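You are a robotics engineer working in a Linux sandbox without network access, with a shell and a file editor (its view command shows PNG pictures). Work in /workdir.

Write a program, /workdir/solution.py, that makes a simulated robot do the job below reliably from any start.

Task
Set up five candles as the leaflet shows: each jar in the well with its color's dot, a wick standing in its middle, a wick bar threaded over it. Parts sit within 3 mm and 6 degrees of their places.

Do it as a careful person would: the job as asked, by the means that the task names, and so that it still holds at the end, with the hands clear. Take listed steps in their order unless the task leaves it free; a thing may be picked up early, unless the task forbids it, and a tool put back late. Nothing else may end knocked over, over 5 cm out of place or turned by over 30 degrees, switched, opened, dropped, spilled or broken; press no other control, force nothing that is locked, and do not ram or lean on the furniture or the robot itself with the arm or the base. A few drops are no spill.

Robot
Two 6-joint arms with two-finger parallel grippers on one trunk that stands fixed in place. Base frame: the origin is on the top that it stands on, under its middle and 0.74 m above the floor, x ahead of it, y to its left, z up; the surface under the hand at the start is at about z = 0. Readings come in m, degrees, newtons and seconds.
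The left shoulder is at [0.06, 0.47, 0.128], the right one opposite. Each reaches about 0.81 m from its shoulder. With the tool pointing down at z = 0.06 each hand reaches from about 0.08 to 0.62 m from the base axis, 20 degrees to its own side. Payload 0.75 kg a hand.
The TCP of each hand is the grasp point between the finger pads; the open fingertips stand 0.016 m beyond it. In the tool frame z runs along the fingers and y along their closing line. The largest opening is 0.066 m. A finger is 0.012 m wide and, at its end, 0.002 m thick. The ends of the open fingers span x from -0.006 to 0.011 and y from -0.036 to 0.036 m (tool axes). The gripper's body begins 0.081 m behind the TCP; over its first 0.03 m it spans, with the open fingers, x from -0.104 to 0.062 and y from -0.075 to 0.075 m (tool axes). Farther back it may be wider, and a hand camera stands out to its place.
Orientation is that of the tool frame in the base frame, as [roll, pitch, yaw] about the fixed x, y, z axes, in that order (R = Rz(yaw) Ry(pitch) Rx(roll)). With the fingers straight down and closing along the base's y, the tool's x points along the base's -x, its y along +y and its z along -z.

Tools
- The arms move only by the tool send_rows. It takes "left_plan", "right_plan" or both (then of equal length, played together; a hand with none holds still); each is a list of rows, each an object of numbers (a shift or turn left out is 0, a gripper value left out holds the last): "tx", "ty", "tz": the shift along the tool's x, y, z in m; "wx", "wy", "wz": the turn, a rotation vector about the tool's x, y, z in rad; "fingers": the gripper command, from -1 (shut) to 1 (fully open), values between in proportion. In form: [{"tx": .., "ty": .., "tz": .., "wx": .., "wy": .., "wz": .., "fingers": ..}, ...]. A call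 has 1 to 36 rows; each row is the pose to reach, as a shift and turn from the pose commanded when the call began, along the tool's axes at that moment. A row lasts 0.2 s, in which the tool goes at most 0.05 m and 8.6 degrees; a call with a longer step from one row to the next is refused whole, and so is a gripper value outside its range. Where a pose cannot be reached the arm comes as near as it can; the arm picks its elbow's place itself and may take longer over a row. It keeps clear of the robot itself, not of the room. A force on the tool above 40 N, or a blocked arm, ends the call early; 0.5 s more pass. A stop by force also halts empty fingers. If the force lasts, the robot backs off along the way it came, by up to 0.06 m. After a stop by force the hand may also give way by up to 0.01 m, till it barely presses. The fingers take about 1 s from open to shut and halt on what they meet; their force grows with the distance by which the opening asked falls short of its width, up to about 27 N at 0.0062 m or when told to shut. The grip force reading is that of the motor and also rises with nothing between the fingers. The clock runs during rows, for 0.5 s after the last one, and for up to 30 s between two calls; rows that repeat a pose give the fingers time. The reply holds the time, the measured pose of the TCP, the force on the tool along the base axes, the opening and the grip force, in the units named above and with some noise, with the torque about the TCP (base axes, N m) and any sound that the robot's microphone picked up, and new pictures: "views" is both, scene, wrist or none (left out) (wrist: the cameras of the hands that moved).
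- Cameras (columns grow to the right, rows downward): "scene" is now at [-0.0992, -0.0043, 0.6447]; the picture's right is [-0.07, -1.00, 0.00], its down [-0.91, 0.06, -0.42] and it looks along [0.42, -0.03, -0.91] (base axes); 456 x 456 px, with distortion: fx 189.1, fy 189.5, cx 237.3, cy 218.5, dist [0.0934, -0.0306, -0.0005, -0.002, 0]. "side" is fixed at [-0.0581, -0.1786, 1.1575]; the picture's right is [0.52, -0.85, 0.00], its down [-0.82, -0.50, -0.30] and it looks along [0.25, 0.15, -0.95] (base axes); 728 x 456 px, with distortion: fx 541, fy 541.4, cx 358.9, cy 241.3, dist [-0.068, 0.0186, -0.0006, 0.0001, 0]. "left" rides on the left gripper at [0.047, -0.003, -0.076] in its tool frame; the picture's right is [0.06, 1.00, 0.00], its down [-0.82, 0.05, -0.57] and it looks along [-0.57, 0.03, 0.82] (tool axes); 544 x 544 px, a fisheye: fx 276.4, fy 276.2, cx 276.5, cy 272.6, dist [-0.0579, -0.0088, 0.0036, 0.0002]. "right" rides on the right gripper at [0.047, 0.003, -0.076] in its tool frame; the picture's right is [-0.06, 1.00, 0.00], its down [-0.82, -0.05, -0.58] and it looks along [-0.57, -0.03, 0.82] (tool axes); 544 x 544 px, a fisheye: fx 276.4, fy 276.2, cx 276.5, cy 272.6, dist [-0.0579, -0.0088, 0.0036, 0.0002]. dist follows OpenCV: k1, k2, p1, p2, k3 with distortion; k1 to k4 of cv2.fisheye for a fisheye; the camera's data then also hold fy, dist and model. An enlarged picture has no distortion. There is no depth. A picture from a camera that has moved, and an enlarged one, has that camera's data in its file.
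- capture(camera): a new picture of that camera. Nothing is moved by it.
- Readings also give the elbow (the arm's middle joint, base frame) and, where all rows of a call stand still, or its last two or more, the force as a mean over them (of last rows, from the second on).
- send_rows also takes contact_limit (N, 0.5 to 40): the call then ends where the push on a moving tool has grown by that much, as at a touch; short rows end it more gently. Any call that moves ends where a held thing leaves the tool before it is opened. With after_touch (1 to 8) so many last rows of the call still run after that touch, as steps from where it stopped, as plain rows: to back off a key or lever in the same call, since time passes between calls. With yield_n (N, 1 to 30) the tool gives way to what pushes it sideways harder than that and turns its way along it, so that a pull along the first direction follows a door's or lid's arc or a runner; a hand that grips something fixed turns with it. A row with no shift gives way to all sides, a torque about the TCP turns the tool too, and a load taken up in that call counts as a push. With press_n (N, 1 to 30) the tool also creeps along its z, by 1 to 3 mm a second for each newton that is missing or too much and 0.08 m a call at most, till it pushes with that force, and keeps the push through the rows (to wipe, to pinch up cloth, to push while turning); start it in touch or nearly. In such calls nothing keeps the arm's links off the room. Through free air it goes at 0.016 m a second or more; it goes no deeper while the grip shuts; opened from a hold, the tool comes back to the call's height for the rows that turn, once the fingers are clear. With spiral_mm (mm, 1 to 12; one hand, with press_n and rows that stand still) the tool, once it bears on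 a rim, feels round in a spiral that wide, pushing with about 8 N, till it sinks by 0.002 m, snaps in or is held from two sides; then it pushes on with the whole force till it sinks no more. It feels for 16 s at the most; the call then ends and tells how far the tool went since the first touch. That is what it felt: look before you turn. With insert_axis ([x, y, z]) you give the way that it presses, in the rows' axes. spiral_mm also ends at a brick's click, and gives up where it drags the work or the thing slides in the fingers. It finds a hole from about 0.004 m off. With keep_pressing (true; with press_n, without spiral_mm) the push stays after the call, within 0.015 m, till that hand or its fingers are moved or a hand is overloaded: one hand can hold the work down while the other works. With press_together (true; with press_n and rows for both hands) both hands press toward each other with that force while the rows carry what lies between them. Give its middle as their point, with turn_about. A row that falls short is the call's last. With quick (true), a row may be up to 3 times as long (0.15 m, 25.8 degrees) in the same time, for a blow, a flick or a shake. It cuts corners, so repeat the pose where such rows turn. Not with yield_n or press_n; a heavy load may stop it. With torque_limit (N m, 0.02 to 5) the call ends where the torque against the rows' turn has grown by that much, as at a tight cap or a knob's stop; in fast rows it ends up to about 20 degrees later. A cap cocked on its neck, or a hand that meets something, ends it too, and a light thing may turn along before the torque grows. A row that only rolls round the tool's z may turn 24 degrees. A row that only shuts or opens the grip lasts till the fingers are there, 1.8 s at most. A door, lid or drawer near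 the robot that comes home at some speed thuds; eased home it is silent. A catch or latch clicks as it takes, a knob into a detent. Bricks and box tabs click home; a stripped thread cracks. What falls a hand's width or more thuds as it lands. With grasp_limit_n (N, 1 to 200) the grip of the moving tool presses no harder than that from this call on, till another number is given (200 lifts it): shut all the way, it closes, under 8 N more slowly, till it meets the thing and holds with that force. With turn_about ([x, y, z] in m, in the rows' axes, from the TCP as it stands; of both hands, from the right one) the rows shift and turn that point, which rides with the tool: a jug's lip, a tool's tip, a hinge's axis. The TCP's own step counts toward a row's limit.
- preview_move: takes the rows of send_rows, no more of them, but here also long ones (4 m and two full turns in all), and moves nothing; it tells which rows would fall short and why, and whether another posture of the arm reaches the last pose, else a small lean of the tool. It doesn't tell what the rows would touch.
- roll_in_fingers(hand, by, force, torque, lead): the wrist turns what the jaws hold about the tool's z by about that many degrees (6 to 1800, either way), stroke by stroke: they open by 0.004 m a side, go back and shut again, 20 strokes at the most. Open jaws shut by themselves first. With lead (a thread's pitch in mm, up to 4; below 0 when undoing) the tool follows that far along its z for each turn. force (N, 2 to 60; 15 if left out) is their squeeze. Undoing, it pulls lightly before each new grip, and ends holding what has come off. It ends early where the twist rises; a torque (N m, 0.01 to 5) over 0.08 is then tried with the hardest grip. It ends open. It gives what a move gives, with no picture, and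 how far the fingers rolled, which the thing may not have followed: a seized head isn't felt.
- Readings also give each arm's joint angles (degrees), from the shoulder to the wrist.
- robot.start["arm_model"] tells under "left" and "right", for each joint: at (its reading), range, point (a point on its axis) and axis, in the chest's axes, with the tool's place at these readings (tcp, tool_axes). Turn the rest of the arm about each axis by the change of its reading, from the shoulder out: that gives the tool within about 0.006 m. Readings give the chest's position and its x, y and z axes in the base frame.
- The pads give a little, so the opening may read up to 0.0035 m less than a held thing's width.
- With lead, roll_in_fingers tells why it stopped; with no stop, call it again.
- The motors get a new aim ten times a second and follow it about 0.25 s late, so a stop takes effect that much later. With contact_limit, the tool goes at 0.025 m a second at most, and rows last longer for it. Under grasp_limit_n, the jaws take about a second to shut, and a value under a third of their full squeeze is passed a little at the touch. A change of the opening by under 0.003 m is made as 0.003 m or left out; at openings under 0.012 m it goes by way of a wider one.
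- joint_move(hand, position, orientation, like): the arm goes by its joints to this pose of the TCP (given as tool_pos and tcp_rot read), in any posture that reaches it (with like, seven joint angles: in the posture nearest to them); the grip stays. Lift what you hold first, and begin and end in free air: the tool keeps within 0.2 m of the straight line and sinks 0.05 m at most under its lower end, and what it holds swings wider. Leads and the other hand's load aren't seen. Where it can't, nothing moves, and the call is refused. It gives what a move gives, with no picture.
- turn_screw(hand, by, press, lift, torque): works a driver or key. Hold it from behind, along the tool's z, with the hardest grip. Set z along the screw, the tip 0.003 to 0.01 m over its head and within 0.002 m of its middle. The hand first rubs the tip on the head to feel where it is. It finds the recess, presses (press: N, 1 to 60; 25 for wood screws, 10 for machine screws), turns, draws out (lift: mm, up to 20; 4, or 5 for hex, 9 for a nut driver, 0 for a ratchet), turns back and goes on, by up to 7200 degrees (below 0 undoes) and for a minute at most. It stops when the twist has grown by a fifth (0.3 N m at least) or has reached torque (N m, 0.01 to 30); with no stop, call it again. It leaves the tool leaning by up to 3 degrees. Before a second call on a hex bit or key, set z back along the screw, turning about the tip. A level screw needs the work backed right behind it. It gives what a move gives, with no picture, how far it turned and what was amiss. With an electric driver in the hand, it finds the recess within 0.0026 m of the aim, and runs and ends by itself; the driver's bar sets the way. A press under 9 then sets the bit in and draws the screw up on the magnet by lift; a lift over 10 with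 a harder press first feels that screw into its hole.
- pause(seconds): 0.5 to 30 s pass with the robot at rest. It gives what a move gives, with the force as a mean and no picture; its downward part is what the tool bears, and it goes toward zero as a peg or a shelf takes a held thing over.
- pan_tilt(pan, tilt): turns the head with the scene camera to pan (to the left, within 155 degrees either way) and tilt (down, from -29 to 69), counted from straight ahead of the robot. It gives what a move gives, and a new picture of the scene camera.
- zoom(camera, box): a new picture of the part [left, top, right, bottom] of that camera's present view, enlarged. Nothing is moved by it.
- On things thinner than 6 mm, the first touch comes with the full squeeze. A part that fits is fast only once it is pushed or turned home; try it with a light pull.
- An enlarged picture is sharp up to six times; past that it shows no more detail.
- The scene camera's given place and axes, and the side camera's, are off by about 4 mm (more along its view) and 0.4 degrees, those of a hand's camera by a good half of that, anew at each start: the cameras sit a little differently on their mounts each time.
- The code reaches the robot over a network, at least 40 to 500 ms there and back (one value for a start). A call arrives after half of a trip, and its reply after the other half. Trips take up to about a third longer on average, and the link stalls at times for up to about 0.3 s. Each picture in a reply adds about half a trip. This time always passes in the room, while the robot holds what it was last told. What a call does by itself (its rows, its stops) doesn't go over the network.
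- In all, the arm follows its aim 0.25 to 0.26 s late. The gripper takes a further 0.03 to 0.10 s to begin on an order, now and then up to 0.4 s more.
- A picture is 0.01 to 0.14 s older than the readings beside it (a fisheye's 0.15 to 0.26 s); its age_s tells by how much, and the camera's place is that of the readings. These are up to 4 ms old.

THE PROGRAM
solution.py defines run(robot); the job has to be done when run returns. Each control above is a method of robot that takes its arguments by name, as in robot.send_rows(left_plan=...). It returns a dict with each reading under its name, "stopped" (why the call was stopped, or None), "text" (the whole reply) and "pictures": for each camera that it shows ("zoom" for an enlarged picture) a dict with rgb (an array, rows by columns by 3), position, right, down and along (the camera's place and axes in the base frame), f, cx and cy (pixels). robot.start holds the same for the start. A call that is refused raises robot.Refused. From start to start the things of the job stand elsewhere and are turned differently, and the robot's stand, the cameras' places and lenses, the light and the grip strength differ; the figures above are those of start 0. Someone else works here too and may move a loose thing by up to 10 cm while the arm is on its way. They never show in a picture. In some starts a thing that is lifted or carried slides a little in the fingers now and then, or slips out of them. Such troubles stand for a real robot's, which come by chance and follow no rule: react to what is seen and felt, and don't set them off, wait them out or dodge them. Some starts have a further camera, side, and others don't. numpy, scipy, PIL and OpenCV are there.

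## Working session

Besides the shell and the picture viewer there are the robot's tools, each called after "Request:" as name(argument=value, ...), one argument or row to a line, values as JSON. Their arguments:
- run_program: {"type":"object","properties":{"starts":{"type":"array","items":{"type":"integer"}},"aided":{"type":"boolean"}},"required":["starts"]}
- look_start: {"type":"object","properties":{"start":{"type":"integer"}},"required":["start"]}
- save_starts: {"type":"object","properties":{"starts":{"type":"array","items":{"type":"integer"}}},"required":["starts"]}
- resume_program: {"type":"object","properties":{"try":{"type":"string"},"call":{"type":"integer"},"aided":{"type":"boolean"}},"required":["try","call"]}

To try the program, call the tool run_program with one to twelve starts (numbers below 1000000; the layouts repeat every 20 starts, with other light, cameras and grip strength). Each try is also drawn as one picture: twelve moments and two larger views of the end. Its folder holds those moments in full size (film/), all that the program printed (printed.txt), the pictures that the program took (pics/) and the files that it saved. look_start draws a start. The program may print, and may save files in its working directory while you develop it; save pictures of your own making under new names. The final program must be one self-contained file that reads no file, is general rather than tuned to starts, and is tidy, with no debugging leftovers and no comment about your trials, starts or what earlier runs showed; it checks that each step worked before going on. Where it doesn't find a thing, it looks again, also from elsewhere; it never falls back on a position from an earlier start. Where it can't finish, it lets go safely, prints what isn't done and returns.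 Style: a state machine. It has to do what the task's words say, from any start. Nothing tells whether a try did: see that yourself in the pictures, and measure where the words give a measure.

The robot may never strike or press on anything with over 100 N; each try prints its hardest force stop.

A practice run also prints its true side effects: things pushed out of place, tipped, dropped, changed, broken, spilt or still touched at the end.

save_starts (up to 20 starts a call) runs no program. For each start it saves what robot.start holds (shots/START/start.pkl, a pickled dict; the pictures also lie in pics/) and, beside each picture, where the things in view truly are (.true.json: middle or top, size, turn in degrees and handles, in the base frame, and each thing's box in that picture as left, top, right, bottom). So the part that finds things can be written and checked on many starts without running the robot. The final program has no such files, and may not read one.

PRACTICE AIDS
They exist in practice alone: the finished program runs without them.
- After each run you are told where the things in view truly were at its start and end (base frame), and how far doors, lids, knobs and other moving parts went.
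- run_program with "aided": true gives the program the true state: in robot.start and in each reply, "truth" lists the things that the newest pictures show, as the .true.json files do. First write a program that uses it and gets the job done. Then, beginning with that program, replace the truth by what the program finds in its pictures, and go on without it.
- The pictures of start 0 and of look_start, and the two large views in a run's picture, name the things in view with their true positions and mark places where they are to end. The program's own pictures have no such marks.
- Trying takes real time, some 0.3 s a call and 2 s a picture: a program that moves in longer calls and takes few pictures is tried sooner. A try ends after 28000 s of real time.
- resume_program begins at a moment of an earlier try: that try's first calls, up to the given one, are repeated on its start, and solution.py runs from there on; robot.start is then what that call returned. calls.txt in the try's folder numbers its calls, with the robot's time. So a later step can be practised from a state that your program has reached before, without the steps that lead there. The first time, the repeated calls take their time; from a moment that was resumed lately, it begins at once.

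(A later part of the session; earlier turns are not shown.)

```bash
cd /workdir; cat dev/p6_*.py dev/p7_*.py
```

```text
# ---------------------------------------------------------------- the things on the table

PAD = np.array([0.002, 0, 0.008])
SLATE_BOXES = [((SLATE_FAR - SLATE_NEAR) / 2, SLATE_HALF, 0, SLATE_TOP)]
HOLDER_BOXES = [(HOLDER_L, HOLDER_W, 0, HOLDER_H)]
LEAFLET_BOXES = [(LEAFLET_W * (1 - k / 12), LEAFLET_L, 0.004, LEAFLET_H * (k + 1) / 12) for k in range(12)]
POLE_BOXES = [(0, 0, 0.055, 0.03), (0, 0, 0.04, 1)]
ARM_BASE_BOXES = [(0, 0, 0.115, 0.03), (0, 0, 0.075, 0.08), (0, 0, 0.065, 0.16)]


class Thing:
    """Something at the pose T that fills upright boxes: half length, half width, rounding and height of each."""

    def __init__(self, T, boxes):
        self.T, self.boxes = T, boxes

    @property
    def place(self):
        return self.T[:3, 3]

    @property
    def core(self):
        """Points well within it."""
        length, width, _, height = self.boxes[0]
        return apply(self.T, grid(np.linspace(-0.95, 0.95, 20) * length, np.linspace(-0.7, 0.7, 5) * width, [0.7 * height]))

    def blocks(self):
        """For each box its middle, its direction, its size and its top."""
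        return [(*self.place[:2], *unit(self.T[:2, 0]), *box[:3], self.place[2] + box[3]) for box in self.boxes]


class Part(Thing):
    """A part of a candle. Its frame has the origin in the middle of its foot.

    It is gripped at grip_height by fingers that come from the distance clear and keep hover off the table.
    In a candle its foot is at the height seat, and it is free to move sideways from the height entry on.
    A fit of the quality good shows that it is where it was known to be; to find it anew takes the quality sure.
    """

    turns, tilts, rolls, hover, heavy = range(0, 360, 15), (0, 10, 20, 30), (0,), 0.002, False

    def __init__(self, T=np.eye(4)):
        self.T = T

    @property
    def lying(self):
        return bool(lean(self.T) > 45)

    @property
    def body(self):
        return apply(self.T, self.points)

    @property
    def core(self):
        return (self.body + self.middle(self.T)) / 2

    def middle(self, T):
        return apply(T, self.height / 2 * UP)

    def blocks(self):
        if lean(self.T) < 3:
            return super().blocks()
        middle, size, angle = cv2.minAreaRect(self.body[:, :2].astype(np.float32))
        return [(*middle, *about('z', angle)[:2, 0], *np.divide(size, 2), 0, self.body[:, 2].max())]

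    def resting(self, middle, yaw=0.0, tilt=0.0, base=0.0):
        """The pose on a level base, with the middle over a place and the top leaning toward the heading yaw."""
        R = about('z', yaw) @ about('y', tilt)
        return pose((*(middle - self.height / 2 * R[:, 2])[:2], base - (self.points @ R[2]).min()), R)

    def grips(self, lying):
        """Each grip's tilt and roll, and the tool's pose in the part's frame."""
        tilts = [side * tilt for tilt in (45, 55, 70, 90, 110) for side in (1, -1)] if lying else self.tilts
        return [(tilt, roll, pose(self.grip_height * UP, about('x', roll)) @ tool_pose((0, 0, 0), 0, tilt) @ pose(-PAD))
                for roll in self.rolls for tilt in tilts]

    def between_pads(self, held):
        """The pose in the tool's frame into which the shutting fingers bring the part."""
        axis, gripped = unit(held[:3, 2] * (1, 0, 1)), apply(held, self.grip_height * UP) * (1, 0, 1)
        return pose(gripped - self.grip_height * axis, np.column_stack([np.cross((0, 1, 0), axis), (0, 1, 0), axis]))

    def fit_in(self, view, frame, guess, *search):
        """A fit of the part near a guess, with the search told in the axes of some other frame."""
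        M = inv(frame) @ guess
        fit = locate(view, frame, mounted(M, self.outline(guess)), *search)
        fit.T = fit.T @ M
        return fit

    def fit(self, view, guess, reach=0.012, tries=3):
        """A fit of the part, as it rests on something, within reach of a guess."""
        frame = pose((*self.middle(guess)[:2], apply(guess, self.points)[:, 2].min()))
        play = 0.1 if 3 < lean(guess) < 80 else 0.012
        return self.fit_in(view, frame, guess, [0.01, 0.01, 0.002, play, play, 0.1],
                           twists(x=(reach, 0.0008), y=(reach, 0.0008)), tries, 1.2, (4, 3, 2, 2))

    def fit_held(self, view, guess):
        """A fit of the part between the pads, where it can slide and swing."""
        frame = guess @ pose(self.grip_height * UP)
        stayed = self.fit_in(view, frame, guess, self.play, twists(), 1, 1.2, (3, 2, 2))
        slides = twists(x=(self.play[0] * 4 / 3, self.play[0] / 3), z=(0.009, 0.0005), ry=(0.18, 0.015))
        slid = self.fit_in(view, frame, guess, self.play, slides - (0, 0, 0.003, 0, 0, 0), 6)
        return slid if slid.quality > stayed.quality + 0.03 else stayed

    def sits(self, fit, seat, slack=0.0):
        """Whether a fit, whose quality may fall short by slack, shows the part on its seat."""
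        twisted = abs(wrap(heading(fit.T[:3, 0]) - heading(seat[:3, 0]), 180)) if len(self.turns) == 2 else 0
        return (fit.quality > self.good - slack and max(lean(fit.T), twisted) < 4
                and np.linalg.norm(fit.T[:3, 3] + self.height * fit.T[:3, 2] - seat[:3, 3] - self.height * UP) < 0.003)


class Jar(Part):
    boxes, height, flat, heavy = [(0, 0, JAR_R, JAR_H)], JAR_H, 90, True
    points = np.vstack([ring(z * UP, radius, 16)[0]
                        for z, radius in ((0, JAR_R / 2), (0, JAR_R), (JAR_H / 2, JAR_R), (JAR_H, JAR_R))])
    width, opening, grip_height, clear = 2 * JAR_R, FULL_OPENING, 0.044, 0.04
    seat, entry = WELL_FLOOR, SLATE_TOP + 0.02
    play, good, sure = [0.003, 0.001, 0.003, 0.01, 0.04, 1e-4], 0.58, 0.6

    def __init__(self, colour):
        super().__init__()
        self.colour, self.name = colour, colour + ' jar'

    def outline(self, T):
        return lambda eye: jar_outline(eye, sunk=0.005 < T[2, 3] < SLATE_TOP - 0.002 and lean(T) < 20)

    def fit_held(self, view, guess):
        return super().fit_held(view.tinted(), guess)

    def fit_sunk(self, view, seat):
        """A fit of the jar in a well, where it sits or is cocked on the rim."""
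        sitting = self.fit(view, seat, 0.002)
        rough = best_of(self.fit(view, self.resting(seat[:3, 3], yaw, tilt, WELL_FLOOR), 0.004, 1)
                        for yaw in range(0, 360, 24) for tilt in (10, 16))
        cocked = self.fit(view, rough.T, 0.002)
        return sitting if self.sits(sitting, seat) and sitting.quality > cocked.quality - 0.08 else cocked


class Wick(Part):
    name = 'wick'
    boxes, height, flat = [(0, 0, TAB_R, TAB_H), (0, 0, 0.005, WICK_H)], WICK_H, 95
    points = np.vstack([ring((0, 0, 0), TAB_R, 12)[0]] + [ring(z * UP, WICK_R, 4)[0] for z in np.linspace(0, WICK_H, 7)])
    width, opening, grip_height, clear, hover = 2 * WICK_R, 0.024, WICK_H - 0.014, 0.032, 0.0
    seat, entry = WELL_FLOOR + JAR_FLOOR, WELL_FLOOR + JAR_H + 0.015
    play, good, sure = [0.0001, 0.001, 0.003, 0.02, 0.05, 1e-4], 0.62, 0.7

    def outline(self, T):
        return wick_outline


class Bar(Part):
    name = 'bar'
    boxes, height = [(BAR_L, BAR_W, 0, BAR_H)], BAR_H
    points = grid(np.linspace(-BAR_L, BAR_L, 9), [-BAR_W, BAR_W], [0, BAR_H])
    turns, tilts, rolls = (0, 180), (0, 10, 20, 28, 35), (0, 11, -11, 18, -18)
    width, opening, grip_height, clear = 2 * BAR_W, 0.028, 0.0125, 0.025
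    seat, entry = WELL_FLOOR + JAR_H - BAR_FOOT, WELL_FLOOR + JAR_FLOOR + WICK_H + 0.012
    play, good, sure = [0.003, 0.001, 0.002, 0.03, 0.05, 0.03], 0.75, 0.8

    def outline(self, T):
        return bar_outline

    def pierced(self, view):
        """Whether a view shows a stem, paler than the wood, that stands out of the bar's hole."""
        pale, steps = view.smooth.min(-1) / (view.smooth.max(-1) + 20), np.arange(-0.002, 0.0021, 0.0005)
        stems = grid(steps, steps, BAR_H + np.linspace(0.004, 0.02, 8)).reshape(-1, 8, 3)
        wood = grid(np.linspace(-0.03, 0.03, 9), [-0.005, 0.005], [BAR_H])
        stems, wood = (sample(pale, view.pixels(apply(self.T, points))) for points in (stems, wood))
        return stems.min(1).max() > 1.19 * np.median(wood)


STAGES = (Jar, Wick, Bar)


class Table:
    """What is known of the things on the table."""

    def __init__(self, arms, slate, colours):
        self.slate, self.colours = slate, colours
        self.plate = Thing(slate @ pose(((SLATE_NEAR + SLATE_FAR) / 2, 0, 0)), SLATE_BOXES)
        self.fixtures = [self.plate, Thing(pose(), POLE_BOXES)]
        self.fixtures += [Thing(pose(arm.shoulder * (1, 1, 0)), ARM_BASE_BOXES) for arm in arms]
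        self.holder, self.leaflets, self.loose, self.placed = None, [], [], {}
        self.bare, self.doubts = False, []

    @property
    def parts(self):
        return self.loose + list(self.placed.values())

    @property
    def things(self):
        return [thing for thing in self.fixtures + [self.holder] + self.leaflets + self.parts if thing]

    def seat(self, kind, well):
        return self.slate @ pose((0, well_place(well)[1], kind.seat))

    def nearest_well(self, place):
        return min(range(5), key=lambda well: apart(place, self.seat(Jar, well)[:3, 3]))

    def on_slate(self, place):
        x, y, _ = apply(inv(self.plate.T), place)
        return abs(x) < SLATE_BOXES[0][0] and abs(y) < SLATE_HALF

    def is_bare(self, place, radius):
        """Whether nothing but the table's top has been seen around a place."""
        cells = np.rint((np.vstack([place, ring(place, radius, 12)[0]])[:, :2] - TABLE_AREA[0]) / 0.01).astype(int)
        return bool(self.bare[tuple(np.clip(cells, 0, np.subtract(self.bare.shape, 1)).T)].mean() > 0.9)

    def missing(self):
        """One new part for each of those whose place is not known."""
        names = Counter(part.name for part in self.parts)
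        return ([Jar(colour) for colour in self.colours if not names[colour + ' jar']]
                + [kind() for kind in (Wick, Bar) for _ in range(5 - names[kind.name])])

    def past_parts(self, view):
        """The view without what jars and bars hide."""
        return view.without([part.body for part in self.parts if not isinstance(part, Wick)], 4)

    def forget(self, thing):
        gone = [thing]
        if thing is self.holder:
            self.holder, gone = None, [part for part in self.loose if isinstance(part, Wick)]
        self.loose = [part for part in self.loose if part not in gone]
        self.placed = {task: part for task, part in self.placed.items() if part not in gone}

    def vanished(self, view):
        """The things in whose places a view from the head shows the bare table. Wicks are too thin to tell."""
        bare = view.paint('table')
        self.bare = np.maximum(Overhead(view, 0, 0.01).take(bare) > 0.5, self.bare)
        return [thing for thing in [self.plate, self.holder] + self.loose if thing and not isinstance(thing, Wick)
                and sample(bare, view.pixels(thing.core)).mean() > (0.4 if isinstance(thing, Part) else 0.15)]

    def slate_stays(self, view):
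        fit = Fit(self.past_parts(view), self.slate, slate_outline, [0.002, 0.002, 0.001, 0.002, 0.002, 0.01], (4, 3, 2, 2))
        return fit.quality > 0.45 and apart(fit.place, self.slate[:3, 3]) < 0.004

    def survey(self, views):
        """Takes note of what some views of the whole table show."""
        for thing in [thing for view in views for thing in self.vanished(view)]:
            self.forget(thing)
        self.find_holder(views)
        self.leaflets = self.leaflets or [Thing(T, LEAFLET_BOXES) for T in find_leaflets(views[-1])]
        self.discover(views)

    def find_holder(self, views):
        fits = [fit for view in views for fit in find_blocks(view, 'dark wood', (HOLDER_L, HOLDER_W, HOLDER_H), holder_outline, 1)]
        fit = best_of(fits) if fits else None
        if fit and fit.quality > 0.6 and not (self.holder and apart(fit.place, self.holder.place) < 0.006):
            self.forget(self.holder)
            self.holder = Thing(on_level(fit.T), HOLDER_BOXES)

    def discover(self, views):
        """Looks for the missing parts in some views: first for standing ones, then for fallen ones."""
        if not self.holder:
            self.find_holder(views)
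        for fallen in (False, True):
            for sought in {part.name: part for part in self.missing()}.values():
                search = {Jar: self.jar_fits, Wick: self.wick_fits, Bar: self.bar_fits}[type(sought)]
                for fit in sorted((fit for view in views for fit in search(view, sought, fallen)), key=lambda fit: -fit.merit):
                    part = next((part for part in self.missing() if part.name == sought.name), None)
                    if part and fit.quality > part.sure and self.is_new(part, fit.T, fit.quality > 0.88):
                        part.T = fit.T if lean(fit.T) > 3 else upright(fit.T)
                        self.loose.append(part)

    def is_new(self, part, T, certain=True):
        """Whether a part seen at T is none of the known ones nor, if uncertain, one looked for there in vain."""
        def near(others):
            return sum(name == part.name and apart(part.middle(T), place) < 0.015 for name, place in others)
        return not near((other.name, other.middle(other.T)) for other in self.parts) and (certain or near(self.doubts) < 2)

    def jar_fits(self, view, jar, fallen):
        for blob in find_blobs(view, jar.colour):
            for base in (0, SLATE_TOP):
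                place = view.at_height(jar.middle(blob), base + JAR_H / 2)
                seat = self.seat(Jar, self.nearest_well(place))
                if base and apart(place, seat[:3, 3]) < 0.02:
                    yield jar.fit_sunk(view, seat)
                if self.on_slate(place) == (base > 0):
                    fit = jar.fit(view, jar.resting(place, base=base), 0.018)
                    if fallen:
                        rough = best_of(jar.fit(view, jar.resting(place, yaw, tilt, base), 0.014, 1)
                                        for yaw in range(0, 360, 15) for tilt in (20, jar.flat))
                        other = jar.fit(view, rough.T, 0.004)
                        yield other if other.quality > fit.quality + 0.12 else fit
                    elif fit.quality > 0.65 and apart(fit.place, seat[:3, 3]) > 0.009:
                        yield fit

    def wick_fits(self, view, wick, fallen):
        wells = [well for well in range(5) if (Jar, well) in self.placed and (Wick, well) not in self.placed]
        if not fallen:
            for T in [self.holder.T @ pose((k * HOLDER_PITCH, 0, HOLDER_FLOOR)) for k in range(-2, 3) if self.holder]:
                if self.is_new(wick, T) and stem_seen(view, T) > 0.6:
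                    yield wick.fit(view, T, 0.005)
            yield from (wick.fit(view, self.seat(Wick, well)) for well in wells)
            return
        for well in wells:
            centre = self.seat(Wick, well)[:3, 3]
            rough = best_of(wick.fit(view, wick.resting(centre + about('z', yaw) @ (0.012, 0, 0), yaw, tilt, Wick.seat), 0.008, 1)
                            for yaw in range(0, 360, 20) for tilt in (8, 18, 28))
            yield wick.fit(view, rough.T, 0.003)
        standing, lying = find_stems(view)
        yield from (wick.fit(view, T, 0.006) for T in standing if self.is_new(wick, T) and not self.on_slate(T[:3, 3]))
        for T in lying:
            base = SLATE_TOP * self.on_slate(T[:3, 3])
            yield best_of(wick.fit(view, wick.resting(T[:3, 3], heading(T[:3, 0]) + yaw, wick.flat, base)) for yaw in (0, 180))

    def bar_fits(self, view, bar, fallen):
        for base in (SLATE_TOP, Bar.seat) if fallen else (0,):
            for fit in find_blocks(view, 'light wood', (BAR_L, BAR_W, BAR_H), bar_outline, 9, base):
                if self.on_slate(fit.place) == fallen:
                    yield fit


# ---------------------------------------------------------------- planning

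STAND_OFF = 0.035

# An arm takes a part with the tool at the pose grasp in the part's frame, and brings it to the pose goal.
Move = namedtuple('Move', 'cost arm part tilt grasp goal', defaults=[np.inf] + [None] * 5)


def cheapest(moves):
    return min(moves, key=lambda move: move.cost, default=Move())


class Space:
    """The free room among some things."""

    def __init__(self, things):
        self.blocks = np.array([block for thing in things for block in thing.blocks()], np.float32).T

    def gap(self, points):
        """The least distance from the points to any of the things."""
        x, y, cos, sin, length, width, rounding, top = self.blocks
        px, py, pz = points.T.astype(np.float32)[:, :, None]
        along, across = np.abs((px - x) * cos + (py - y) * sin), np.abs((py - y) * cos - (px - x) * sin)
        aside = np.hypot(np.maximum(along - length, 0), np.maximum(across - width, 0)) - rounding
        return float(np.hypot(np.maximum(aside, 0), np.maximum(pz - top, 0)).min())

    def room(self, arm, T, points):
        """The gap left by the forearm and by points that go with the tool at T, and by the hand to its own arm."""
        wrist, rail = apply(T, (0, 0, -0.2)), apply(T, RAIL) - arm.shoulder
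        rail[:, 2] = np.maximum(rail[:, 2] - 0.03, 0)
        reach = np.array([0, 0.06, 0.12]) * (arm.stretch(T) > 0.45)
        forearm = wrist + reach[:, None] * unit(arm.shoulder - wrist)
        return min(self.gap(apply(T, points)), self.gap(forearm) - 0.035, np.linalg.norm(rail, axis=1).min() - 0.095)

    def hold(self, arm, part, T, rise, grip, limit=np.inf, lifts=(0,)):
        """The cost and the tool's pose of the best way to have the part at T in a grip and to rise from there.

        lifts: by how much the hand may stay higher than the grip asks, so as to keep clear of things.
        """
        points, options, best = hand_points(part.opening), [], (limit, None)
        for angle in part.turns:
            tool = T @ pose(R=about('z', angle)) @ grip
            heights = apply(tool, points)[:, 2]
            lift, stretch = max(part.hover - heights.min(), 0), max(arm.stretch(tool), arm.stretch(raised(tool, rise)))
            twisted = abs(wrap(heading(-tool[:3, 0]) - heading(tool[:3, 3] - arm.shoulder)))
            if stretch < 0.588 and twisted < 165 and lift < 0.008 and heights[points[:, 2] < -0.05].min() + lift > 0.022:
                effort = (twisted / 100) ** 2 + (max(stretch - 0.53, 0) / 0.04) ** 2 + ((180 - lean(tool)) / 28) ** 2
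                options += [(effort + more / 0.001, raised(tool, lift + more)) for more in lifts if lift + more < 0.008]
        for effort, tool in sorted(options, key=lambda option: option[0]):
            if effort >= best[0]:
                break
            room = self.room(arm, tool, points)
            cost = effort + (max(0.022 - room, 0) / 0.008) ** 2
            if room > 0.004 and cost < best[0]:
                back = arm.backed(tool, part.clear + STAND_OFF)
                if self.room(arm, back, points) > 0.01 and all(arm.solve(T) is not None for T in (tool, raised(tool, rise), back)):
                    best = (cost, tool)
        return best if best[1] is not None else (np.inf, None)

    def route(self, arm, goal, points, floor):
        """Poses that lead to the goal, short, clear of things and as low as the height floor allows."""
        def room(T):
            return min(self.room(arm, T, points), apply(T, points)[:, 2].min() + 0.008)

        def spare(T):
            return room(T) + 0.003 - min([0.022] + [there + 0.4 * apart(T[:3, 3], end) for end, there in ends])

        start = arm.tool
        a, b, ends = start[:3, 3], goal[:3, 3], [(T[:3, 3], room(T)) for T in (start, goal)]
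        first, last = heading(a - arm.shoulder), heading(b - arm.shoulder)
        vias = [(t, arm.shoulder + about('z', first + t * (last - first)) @ (radius, 0, 0))
                for t in (0.2, 0.5, 0.8) for radius in (0.2, 0.26, 0.33, 0.4, 0.47)]
        options = [(3 * z + (apart(a, b) if via is None else 0.03 + apart(a, via) + apart(via, b)), z, t, via)
                   for z in np.arange(max(min(a[2], b[2]), floor), max(a[2], b[2], 0.26) + 0.02, 0.02) for t, via in [(0, None)] + vias]
        best = (-0.012, None)
        for _, z, t, via in sorted(options, key=lambda option: option[0]):
            poses = [arm.drawn_in(raised(T, max(z - T[2, 3], 0))) for T in (start, goal)] + [goal]
            if via is not None:
                near = start if t < 0.4 else goal
                R = about('z', heading(via - arm.shoulder) - heading(near[:3, 3] - arm.shoulder)) @ near[:3, :3]
                poses.insert(1, arm.drawn_in(pose((*via[:2], max(z, a[2] + t * (b[2] - a[2]))), R)))
            if min(map(spare, poses)) > best[0]:
                least = min((spare(arm.true(q)) for q in arm.path(poses, 0.02)), default=-1)
                if least > 0:
                    return poses
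                best = max(best, (least, poses), key=lambda item: item[0])
        if best[1] is None:
            raise Trouble('no free way')
        return best[1]


class Planner:
    """Finds out which arm can move a part in which grip."""

    def __init__(self, table, arms, failures):
        self.table, self.arms, self.failures = table, arms, failures

    def space(self, part, T):
        """The room for a hand that has a part at T. With a bar, it may reach into the jar below."""
        return Space(thing for thing in self.table.things if thing is not part and not (
            isinstance(part, Bar) and isinstance(thing, Jar) and apart(thing.place, T[:3, 3]) < JAR_R))

    def rise(self, part, T):
        """How far a part has to be lifted from T to be free."""
        return max(part.entry - T[2, 3], 0.02) if self.table.on_slate(part.middle(T)) else 0.02

    def direct(self, part, start, goal, limit=np.inf):
        """The cheapest move of a part from one pose to another in one grip, if it costs less than the limit."""
        best, here, there = Move(), self.space(part, start), self.space(part, goal)
        for tilt, roll, grip in part.grips(lean(start) > 45):
            for arm in self.arms:
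                cost = 0.7 * abs(roll) + 3 * self.failures[part.name, arm.side, tilt]
                first, tool = here.hold(arm, part, start, self.rise(part, start), grip, limit - cost, (0, 0.003, 0.006))
                if tool is not None:
                    closed = inv(part.between_pads(inv(tool) @ start))
                    cost += first + there.hold(arm, part, goal, self.rise(part, goal), closed, limit - cost - first)[0]
                    if cost < limit:
                        best, limit = Move(cost, arm, part, tilt, inv(start) @ tool, goal), cost
        return best

    def spots(self, part, near):
        """Upright poses on the bare table where a part may be put down: near a place, and between the arms."""
        space, radius = self.space(part, pose()), max(part.boxes[0][0], part.boxes[0][2])
        places = [(place, space.gap(place[None]) - radius)
                  for place in grid(np.arange(0.1, 0.47, 0.02), np.arange(-0.4, 0.41, 0.02), [0])]
        places = [(place, min(room, 0.04)) for place, room in places if room > 0.015 and self.table.is_bare(place, radius)]
        chosen = []
        for count, distance in ((4, lambda place: apart(place, near)),
                                (11, lambda place: max(apart(place, arm.shoulder) for arm in self.arms))):
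            for place, _ in sorted(places, key=lambda item: distance(item[0]) - 3 * item[1]):
                if len(chosen) < count and all(apart(place, other) > 0.05 for other in chosen):
                    chosen.append(place)
        return [pose(place, about('z', heading(place - arm.shoulder)))
                for place in chosen for arm in self.arms[:1 if len(part.turns) > 2 else 2]]

    def aside(self, part, away_from=None):
        """A move that stands a part on the bare table, or else lays it where it can be stood up."""
        best = Move()
        spots = [spot for spot in self.spots(part, part.place)
                 if away_from is None or apart(spot[:3, 3], away_from.place) > 0.13]
        for spot in spots:
            best = cheapest([best, self.direct(part, part.T, spot, best.cost)])
        if best.arm is None and part.lying:
            for place in (spot[:3, 3] for spot in spots):
                for arm in self.arms:
                    spot = part.resting(place, heading(arm.shoulder - place), part.flat)
                    if self.space(part, spot).gap(apply(spot, part.points)) > 0.015:
                        best = cheapest([best, self.relay(part, spot, pose(place), best.cost)])
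        return best

    def relay(self, part, spot, goal, limit):
        """The first of two moves that bring a part to a goal by way of a spot, with the cost of both."""
        rest = self.direct(part, spot, goal, limit - 3).cost + 3
        move = self.direct(part, part.T, spot, 2 * (limit - rest)) if rest < limit else Move()
        return move._replace(cost=rest + move.cost / 2)

    def toward(self, parts, seat):
        """The best move that brings one of some parts to a seat, or on its way there."""
        best, standing = Move(), [part for part in parts if not part.lying]
        for part in standing:
            best = cheapest([best, self.direct(part, part.T, seat, best.cost)])
        for part in standing if best.cost > 7 else []:
            for spot in self.spots(part, part.place):
                best = cheapest([best, self.relay(part, spot, seat, best.cost)])
        return best if best.arm else cheapest(self.aside(part) for part in parts if part.lying)

    def clearing(self, parts):
        """A move that takes a loose neighbour away from one of some parts."""
        pairs = [(apart(part.place, other.place), part, other) for part in parts for other in self.table.loose]
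        moves = (self.aside(other, part) for distance, part, other in sorted(pairs, key=lambda pair: pair[0])
                 if other is not part and distance < 0.11)
        return next((move for move in moves if move.arm), Move())
```

```bash
cd /workdir; head -c 29000 dev/p8_*.py
```

```text
# ---------------------------------------------------------------- the job

class Job:
    """A state machine: each state is a method that returns the next one."""

    def __init__(self, robot):
        self.robot, self.arms = robot, [Arm(robot, side) for side in ('left', 'right')]
        self.wide = self.head = self.table = self.planner = None
        self.arm = self.part = self.move = self.task = self.held = self.target = None
        self.failures, self.troubles, self.tries, self.rounds, self.reviews = Counter(), 0, 0, 0, 0
        self.searched, self.last_lost = False, None

    def run(self):
        state = self.prepare
        while state:
            self.robot.note('state', state.__name__, self.part and self.part.name, self.arm and self.arm.side, self.task and self.task[1])
            try:
                state = state()
            except (Trouble, self.robot.Refused) as trouble:
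                print(f'{state.__name__}: {trouble}')
                self.troubles += 1
                state = self.recover if self.troubles < 7 else self.give_up if self.troubles < 9 else None
        undone = [f'{kind.__name__.lower()} {well + 1}' for kind in STAGES for well in range(5)
                  if not self.table or (kind, well) not in self.table.placed]
        print('Not done, counted from the left: ' + ', '.join(undone) if undone else 'All five candles are set up.')

    # -- looking

    def zoom(self, centre, half):
        """An enlarged view from the head of a square around a place."""
        corners = self.wide.pixels(np.asarray(centre) + grid([-half, half], [-half, half], [0]))
        size = self.wide.usable.shape[0] - 1
        reach = min(np.ptp(corners, axis=0).max(), size) / 2
        middle = np.clip((corners.min(0) + corners.max(0)) / 2, reach, size - reach)
        box = [int(v) for v in (*(middle - reach), *(middle + reach))]
        view = View(self.robot.zoom(camera='scene', box=box)['pictures']['zoom'])
        view.T = self.head @ view.given
        self.robot.note('view', view.T, None, None, None)
        return view

    def watch(self):
        """Finds again, from the head, the loose parts that someone has moved."""
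        view = View(self.robot.capture(camera='scene')['pictures']['scene'])
        view.T = self.head @ view.given
        for thing in self.table.vanished(view):
            if thing is self.table.plate:
                raise Trouble('the slate has been moved')
            if self.held is None or thing is not self.part:
                self.lose(thing, self.zoom(thing.place, 0.17))

    def lose(self, thing, *views):
        """Gives up what is known of a thing, and looks for it in some views."""
        self.searched, self.last_lost = False, thing.place
        self.table.forget(thing)
        self.table.discover(views)
        self.robot.note('lose', getattr(thing, 'name', 'holder'), thing.T, [(p.name, p.T) for p in self.table.loose[-1:]], len(self.table.missing()))

    def look(self, arm):
        """A view from the hand. Where it shows the slate well, the arm is placed in the world by that."""
        arm.drift, slate = np.eye(4), self.table.slate
        view = arm.look()
        if self.held is not None:
            self.part.T = arm.tool @ self.held
        clear = self.table.past_parts(arm.past_hand(view))
        if len(arm.sightings) < 3:
            limit = np.radians(4 if arm.sightings else 8)
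            turns = twists(rx=(limit, 0.0105), ry=(limit, 0.0105), rz=(limit, 0.035))[:, 3:] @ view.T[:3, :3].T @ slate[:3, :3]
            moves = np.c_[np.cross(apply(inv(slate), view.T[:3, 3]), turns), turns]
            fit = locate(clear, slate, slate_outline, [0.02] * 3 + [0.1] * 3, moves, 2, 3, (10, 8, 5, 3, 2, 2))
        else:
            fit = Fit(clear, slate, slate_outline, [0.002] * 3 + [0.006] * 3, (8, 5, 3, 2, 2))
        self.robot.note('slate', arm.side, fit.quality, fit.matched.sum(), twist_of(inv(slate) @ fit.T))
        if fit.matched.sum() > max(30, 0.7 * fit.seen.sum()) or fit.matched.sum() > max(50, 0.45 * fit.seen.sum()):
            arm.drift = slate @ inv(arm.learn(view, fit, slate))
            view.T = arm.tool @ arm.mount()
        self.robot.note('view', view.T, arm.mount(), arm.opening, arm.drift)
        return view

    def glance(self, arm):
        return arm.past_hand(self.look(arm))

    def see_held(self):
        """Measures how the part lies in the hand, and gives a view of what lies behind it."""
        arm, part = self.arm, self.part
        view = self.look(arm)
        fit = part.fit_held(view, arm.tool @ self.held)
        self.robot.note('held', fit.quality, fit.T, arm.tool @ self.held, arm.opening)
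        if fit.quality < 0.45 or not self.holding():
            raise Trouble(f'the {part.name} is not seen in the hand')
        part.T, self.held = fit.T, inv(arm.tool) @ fit.T
        return arm.past_hand(view).without([part.body])

    def sight(self):
        """Looks at the part to be taken. True if it is about where it was thought to be, and still to be moved."""
        part, table = self.part, self.table
        view = self.glance(self.arm)
        if self.seated(view):
            return False
        fit = part.fit(view, part.T)
        self.robot.note('near', fit.quality, fit.T, part.T)
        if fit.quality < part.good:
            table.doubts.append((part.name, part.middle(part.T)))
            self.lose(part, view)
            return False
        same = apart(fit.place, part.place) < 0.01 and fit.T[:3, 2] @ part.T[:3, 2] > 0.98
        part.T = fit.T if lean(fit.T) > 3 else upright(fit.T)
        return same

    def seated(self, view):
        """Whether a view shows the part on its seat. The task is then done, unless a bar has missed its wick."""
        part, table, seat = self.part, self.table, self.table.seat(*self.task)
        if not self.suits(part, self.task) or apart(part.place, seat[:3, 3]) > 0.02:
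            return False
        fit = part.fit(view, seat, 0.003)
        self.robot.note('check', fit.quality, way(seat, fit.T))
        if not part.sits(fit, seat):
            return False
        part.T = on_level(fit.T, part.seat)
        if isinstance(part, Bar) and not part.pierced(view):
            print('check: no wick stands out of the bar')
            self.blame()
            self.lose(table.placed[Wick, self.task[1]], view)
        else:
            table.forget(part)
            table.placed[self.task], self.troubles = part, 0
        return True

    # -- moving

    def holding(self):
        return self.held is not None and self.arm.opening > max(self.part.width - 0.0045, 0.0008)

    def travel(self, arm, goal, opening=None):
        arm.drift, points = np.eye(4), hand_points(max(arm.opening, opening or 0))
        carried = self.part if self.held is not None and arm is self.arm else None
        if carried:
            points = np.vstack([points, apply(self.held, carried.points)])
        space = Space(thing for thing in self.table.things if thing is not carried)
        arm.move(*space.route(arm, goal, points, 0.14 if self.table.missing() else 0), opening=opening)

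    def park(self, *arms):
        for arm in arms:
            if np.linalg.norm(way(arm.tool, arm.parking)[:3]) > 0.03:
                self.travel(arm, arm.parking)

    def make_way(self, arm):
        self.park(*(other for other in self.arms if other is not arm))

    def bring(self, T, speed):
        """Moves the held part to a pose."""
        self.arm.move(T @ inv(self.held), speed=speed)

    def height(self):
        """How far the held part is above its target."""
        return (self.arm.tool @ self.held)[2, 3] - self.target[2, 3]

    def align(self, goal, above, point=np.eye(4)):
        """Brings a point of the held part above a goal, from where it will sink right onto that."""
        for _ in range(4):
            self.arm.settle(goal, self.held @ point, above, 0.0007)
            self.see_held()
            miss = self.arm.miss(goal, self.held @ point, above)
            self.robot.note('align', miss)
            if np.hypot(*miss[:2]) < 0.0009 and abs(miss[2]) < 0.0025:
                break

    def let_go(self):
        arm, part = self.arm, self.part
        T, self.held = arm.tool @ self.held, None
        part.T = pose((*T[:2, 3], self.target[2, 3]), self.target[:3, :3])
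        arm.grip(part.opening)
        arm.move(arm.backed(arm.tool, part.clear + 0.01), speed=0.06)

    def again(self, state, why):
        self.tries += 1
        if self.tries > 4:
            raise Trouble(why)
        return state

    def blame(self):
        """Makes the move that has just failed dearer, and its task later."""
        if self.move:
            self.failures.update([self.task, (self.part.name, self.arm.side, self.move.tilt)])
            self.move = None

    # -- states: getting to know the table

    def prepare(self):
        for arm in self.arms:
            arm.anchor()
            arm.move(arm.drawn_in(raised(arm.tool, max(0.28 - arm.tool[2, 3], 0))), arm.parking, opening=FULL_OPENING)
        return self.orient

    def orient(self):
        """Finds the slate, which then tells where the cameras truly are, and the colours of its dots."""
        self.head = np.eye(4)
        for pan in (-10, 10, -30):
            self.wide = View(self.robot.pan_tilt(pan=pan, tilt=60)['pictures']['scene'])
            for rough in find_slate(self.wide):
                view = self.zoom(rough.place, 0.24)
                for fit in find_slate(view):
                    dots = view.pixels(apply(fit.T, [well_place(well) + (DOT_X, 0, 0) for well in range(5)]))
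                    colours = [COLOURS[k] for k in np.argmax([sample(view.paint(c), dots) for c in COLOURS], 0)]
                    if fit.quality > 0.5 and len(set(colours)) == 5:
                        self.table, self.head = Table(self.arms, on_level(fit.T), colours), on_level(fit.T) @ inv(fit.T)
                        self.planner = Planner(self.table, self.arms, self.failures)
                        return self.survey
        print('The slate with its five dots is not to be seen.')
        return None

    def survey(self):
        self.park(*self.arms)
        views = [self.zoom((0.29, y, 0), 0.27) for y in (0.2, -0.1, -0.42)]
        if not any(map(self.table.slate_stays, views)):
            return self.again(self.orient, 'the slate is not where it was')
        self.table.survey(views)
        self.robot.note('survey', self.table.slate, self.table.colours, [(p.name, p.T) for p in self.table.loose], [t.T for t in [self.table.holder] + self.table.leaflets if t])
        return self.calibrate

    def calibrate(self):
        """Has each arm learn how far its readings are off, by looking at the slate from several sides."""
        slate = self.table.slate
        for arm in self.arms[::-1]:
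            if len(arm.sightings) < 3:
                self.make_way(arm)
                self.travel(arm, tool_pose((0.22, 0.25 * arm.sign, 0.2), -50 * arm.sign), FULL_OPENING)
                arm.find_mount()
                along = np.clip(apply(inv(slate), arm.shoulder)[1], -0.12, 0.12)
                for swing, tilt, height, shift in ((0, 15, 0.29, 0), (-45, 0, 0.25, 0), (45, 10, 0.25, 0.08), (0, 25, 0.23, 0.2)):
                    centre = apply(slate, (0, along + shift * (arm.sign < 0), 0))
                    self.travel(arm, arm.overlooking(centre, swing, tilt, height))
                    self.look(arm)
                if len(arm.sightings) < 3:
                    raise Trouble(f'the {arm.side} hand does not see the slate')
        return self.scan

    def scan(self):
        """Looks with the hands' cameras for the parts that the head does not see, first where one was lost."""
        space, stands = Space(self.table.things), []
        for arm in self.arms:
            stands += [(arm, tool_pose(arm.shoulder * (1, 1, 0) + about('z', yaw) @ (radius, 0, 0.17), yaw, 15))
                       for yaw, radius in grid(np.array([-100, -65, -30, 5]) * arm.sign, [0.22, 0.42])]
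        if self.last_lost is not None:
            stands.sort(key=lambda stand: apart(stand[1][:3, 3], self.last_lost))
            arm = min(self.arms, key=lambda arm: apart(arm.shoulder, self.last_lost))
            stands[:0] = [(arm, arm.overlooking(self.last_lost, swing, tilt, 0.24))
                          for swing, tilt in ((0, 0), (-60, 10), (60, 10))]
        for arm, T in stands:
            if self.table.missing() and arm.solve(T) is not None and space.room(arm, T, hand_points(FULL_OPENING)) > 0.03:
                self.make_way(arm)
                self.travel(arm, T, FULL_OPENING)
                self.table.discover([self.glance(arm)])
        self.searched = True
        return self.choose

    def choose(self):
        """Picks the next move. A loose part on the slate goes first; then jars, wicks and bars have their turns."""
        table, self.move, self.rounds = self.table, None, self.rounds + 1
        self.watch()
        if table.missing() and not self.searched:
            return self.survey
        tasks = [(kind, well) for stage, kind in enumerate(STAGES) for well in range(5)
                 if (kind, well) not in table.placed and self.failures[kind, well] < 8
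                 and (stage == 0 or (STAGES[stage - 1], well) in table.placed)]
        if not tasks or self.rounds > 100:
            return self.review
        tasks = [(kind, well) for kind, well in tasks if kind is tasks[0][0]]
        self.task = min(tasks, key=lambda task: self.failures[task] // 2)
        parts = [part for part in table.loose if self.suits(part, self.task)]
        strays = [part for part in table.loose if table.on_slate(part.middle(part.T))]
        if strays:
            stray = max(strays, key=lambda part: STAGES.index(type(part)))
            own = [task for task in tasks if self.suits(stray, task)]
            if own:
                self.task, parts = min(own, key=lambda task: apart(table.seat(*task)[:3, 3], stray.place)), [stray]
            else:
                self.move = self.planner.aside(stray)
        if not self.move or not self.move.arm:
            self.move = self.planner.toward(parts, table.seat(*self.task))
        if not self.move.arm:
            self.move = self.planner.clearing(parts)
        if not self.move.arm:
            self.failures[self.task] += 3
            self.move, self.searched = None, False
            return self.choose
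        self.arm, self.part = self.move.arm, self.move.part
        self.robot.note('plan', self.part.name, self.arm.side, self.move.cost, self.part.T @ self.move.grasp, self.move.goal)
        return self.approach

    def suits(self, part, task):
        return isinstance(part, task[0]) and (not isinstance(part, Jar) or part.colour == self.table.colours[task[1]])

    # -- states: moving a part

    def approach(self):
        arm, part = self.arm, self.part
        self.make_way(arm)
        self.travel(arm, arm.backed(part.T @ self.move.grasp, part.clear + STAND_OFF), part.opening)
        if not self.sight():
            return self.choose
        arm.move(arm.backed(part.T @ self.move.grasp, part.clear), speed=0.08)
        return self.take if self.sight() else self.choose

    def take(self):
        arm, part = self.arm, self.part
        grasp = part.T @ self.move.grasp
        arm.settle(arm.backed(grasp, part.clear), within=0.002, height=0.008, tries=2)
        arm.learn_lag(*arm.move(grasp, speed=0.04))
        arm.settle(grasp, within=0.001, height=0.0015, tries=5)
        arm.grip(0, part.heavy)
        self.robot.note('gripped', arm.opening, arm.tool)
        self.held = part.between_pads(inv(arm.tool) @ part.T)
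        if not self.holding() or arm.opening > part.width + 0.002:
            self.held = None
            raise Trouble(f'the fingers have not shut on the {part.name}')
        return self.lift

    def lift(self):
        T = self.arm.tool @ self.held
        rise = self.planner.rise(self.part, T)
        if rise > 0.02 and 3 < lean(T) < 45:
            T = upright(T)
            self.bring(raised(T, 0.006), 0.03)
        self.arm.move(self.arm.drawn_in(raised(T, rise) @ inv(self.held)), speed=0.05)
        self.see_held()
        return self.carry

    def carry(self):
        """Brings the part over its goal; if there is none, or the grip does not allow it, over a spot on the table."""
        arm, part, planner = self.arm, self.part, self.planner
        self.watch()
        for goal in ([self.move.goal] if self.move else []) + planner.spots(part, part.place):
            rise = planner.rise(part, goal)
            tool = planner.space(part, goal).hold(arm, part, goal, rise, inv(self.held))[1]
            if tool is not None:
                self.target, self.tries = tool @ self.held, 0
                self.travel(arm, raised(tool, rise))
                if not self.table.on_slate(goal[:3, 3]):
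                    return self.put_down
                return {Jar: self.insert_jar, Wick: self.insert_wick, Bar: self.thread_bar}[type(part)]
        raise Trouble(f'no place for the {part.name}')

    def put_down(self):
        self.see_held()
        self.arm.settle(raised(self.target, 0.006), self.held, within=0.003, tries=2)
        self.bring(raised(self.target, -0.0025), 0.015)
        self.let_go()
        self.troubles = 0
        return self.choose

    def insert_jar(self):
        depth = SLATE_TOP - WELL_FLOOR
        self.see_held()
        self.align(raised(self.target, depth + 0.0015), 0.0025)
        self.arm.sink(self.height() - depth + 0.0045, self.held[:3, 3])
        self.robot.note('down', 0, way(self.target, self.arm.tool @ self.held), self.arm.aim - self.arm.q)
        if self.height() < depth - 0.0015:
            self.bring(raised(self.target, -0.003), 0.015)
            self.see_held()
        self.robot.note('down', 1, way(self.target, self.arm.tool @ self.held), self.arm.aim - self.arm.q)
        if self.height() < 0.003 and lean(self.part.T) < 3:
            return self.release
        self.bring(raised(self.target, depth + 0.012), 0.04)
        return self.again(self.insert_jar, 'the jar does not go into its well')

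    def insert_wick(self):
        jar = self.table.placed[Jar, self.task[1]]
        view = self.see_held()
        if not self.tries:
            seat = self.table.seat(Jar, self.task[1])
            fit = jar.fit(view, seat, 0.002)
            self.robot.note('jar', fit.quality, way(seat, fit.T))
            if jar.sits(fit, seat):
                off = fit.place - seat[:3, 3]
                jar.T[:2, 3] = seat[:2, 3] + off[:2] * 0.0009 / max(np.hypot(*off[:2]), 0.0009)
            self.target[:2, 3] = jar.place[:2]
            self.bring(raised(self.target, 0.02), 0.05)
            self.see_held()
        self.align(raised(self.target, 0.002), 0.003)
        self.arm.sink(self.height() + 0.003, self.held[:3, 3])
        foot = self.see_held().at_height(self.part.place, Wick.seat + 0.001)
        self.robot.note('down', 0, way(self.target, self.arm.tool @ self.held), self.arm.aim - self.arm.q)
        self.robot.note('foot', foot - jar.place)
        if apart(foot, jar.place) < 0.0016 and self.height() < 0.002:
            return self.release
        self.target[:2, 3] = jar.place[:2] + np.clip(self.part.place - foot, -0.001, 0.001)[:2] * (self.height() < 0)
        self.bring(raised(self.target, 0.012), 0.04)
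        return self.again(self.insert_wick, 'the wick does not come to the middle of its jar')

    def thread_bar(self):
        """Holds the bar aside to see the wick's tip, and then lowers its hole over that."""
        arm, wick, hole = self.arm, self.table.placed[Wick, self.task[1]], pose(BAR_FOOT * UP)
        high, seat = raised(self.target, Bar.entry - Bar.seat), self.table.seat(Wick, self.task[1])
        for T in sorted((high @ pose((0.03, y, 0)) @ inv(self.held) for y in (-0.022, 0.022)), key=arm.stretch):
            arm.move(arm.drawn_in(T), speed=0.06)
            view = self.see_held()
            fit = wick.fit(view, wick.T, 0.003)
            self.robot.note('tip', fit.quality, apply(fit.T, WICK_H * UP) - apply(seat, WICK_H * UP), fit.T)
            if wick.sits(fit, seat):
                break
        else:
            self.lose(wick, view)
            raise Trouble('the wick does not stand in its place')
        goal = pose(apply(fit.T, (WICK_H - 0.001) * UP), self.target[:3, :3])
        self.bring(raised(goal, 0.014) @ inv(hole), 0.05)
        self.align(goal, 0.0045, hole)
        arm.sink(0.006 - way(self.part.T @ hole, goal)[2], (self.held @ hole)[:3, 3])
        self.see_held()
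        self.robot.note('down', 0, way(goal, self.part.T @ hole), arm.aim - arm.q)
        if way(goal, self.part.T @ hole)[2] < -0.002:
            return self.seat_bar
        self.bring(high, 0.04)
        return self.again(self.thread_bar, 'the wick does not go through the bar')

    def seat_bar(self):
        self.target[:2, 3] = (self.table.placed[Jar, self.task[1]].place + self.table.seat(*self.task)[:3, 3])[:2] / 2
        self.bring(raised(self.target, 0.01), 0.02)
        self.arm.settle(raised(self.target, BAR_FOOT), self.held, 0.003, 0.001, tries=4)
        self.bring(raised(self.target, -0.0008), 0.015)
        self.see_held()
        self.robot.note('down', 1, way(self.target, self.part.T), self.arm.aim - self.arm.q)
        if self.height() < 0.0025 and apart(self.part.place, self.target[:3, 3]) < 0.0016:
            return self.release
        return self.again(self.seat_bar, 'the bar does not sit on its jar')

    def release(self):
        self.let_go()
        return self.check

    def check(self):
        """Looks at the part from where the hand is and, if that leaves doubt, from above."""
        if self.seated(self.glance(self.arm)):
            return self.choose
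        self.travel(self.arm, self.arm.overlooking(self.part.place, 0, 0, 0.23))
        view = self.glance(self.arm)
        if not self.seated(view):
            print(f'check: the {self.part.name} is not in its place')
            self.blame()
            self.lose(self.part, view)
        return self.choose

    # -- states: troubles and the end

    def recover(self):
        """Backs off. A part still held is put down; one that is gone from the hand is looked for."""
        self.blame()
        arm = self.arm
        if self.holding():
            self.part.T = arm.tool @ self.held
            self.bring(raised(self.part.T, min(self.planner.rise(self.part, self.part.T), 0.015)), 0.04)
        elif arm:
            if self.held is not None:
                self.part.T, self.held = arm.tool @ self.held, None
                self.lose(self.part)
            if arm.opening < self.part.opening - 0.003:
                arm.grip(self.part.opening)
            arm.move(arm.drawn_in(raised(arm.tool, 0.04 if arm.tool[2, 3] < 0.2 else 0.005)), speed=0.06)
        for stopped in (arm for arm in self.arms if arm.stopped):
            stopped.anchor()
        return self.lift if self.holding() else self.survey if self.table else self.prepare

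    def review(self):
        """Looks at the candles from the head, with the hands clear. What seems amiss is taken up again."""
        table, self.reviews = self.table, self.reviews + 1
        self.park(*self.arms)
        count, topmost = len(table.placed), {well: kind for kind, well in table.placed}
        for well, kind in topmost.items():
            part, seat = table.placed[kind, well], table.seat(kind, well)
            fit = part.fit(self.zoom(seat[:3, 3], 0.12), seat, 0.003)
            self.robot.note('review', part.name, fit.quality, way(seat, fit.T))
            if not part.sits(fit, seat, 0.17):
                table.forget(part)
                table.loose.append(part)
        return self.choose if len(table.placed) < count and self.reviews < 3 else None

    def give_up(self):
        """Sets down what is held where it is, and takes the hands away."""
        if self.holding():
            self.part.T = self.arm.tool @ self.held
            drop = min(self.planner.space(self.part, pose()).gap(self.part.body), self.part.body[:, 2].min())
            self.target = raised(self.part.T, -drop)
            self.bring(self.target, 0.03)
            self.let_go()
        self.held = None
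        self.park(*self.arms if self.table else [])


def run(robot):
    Job(robot).run()
```

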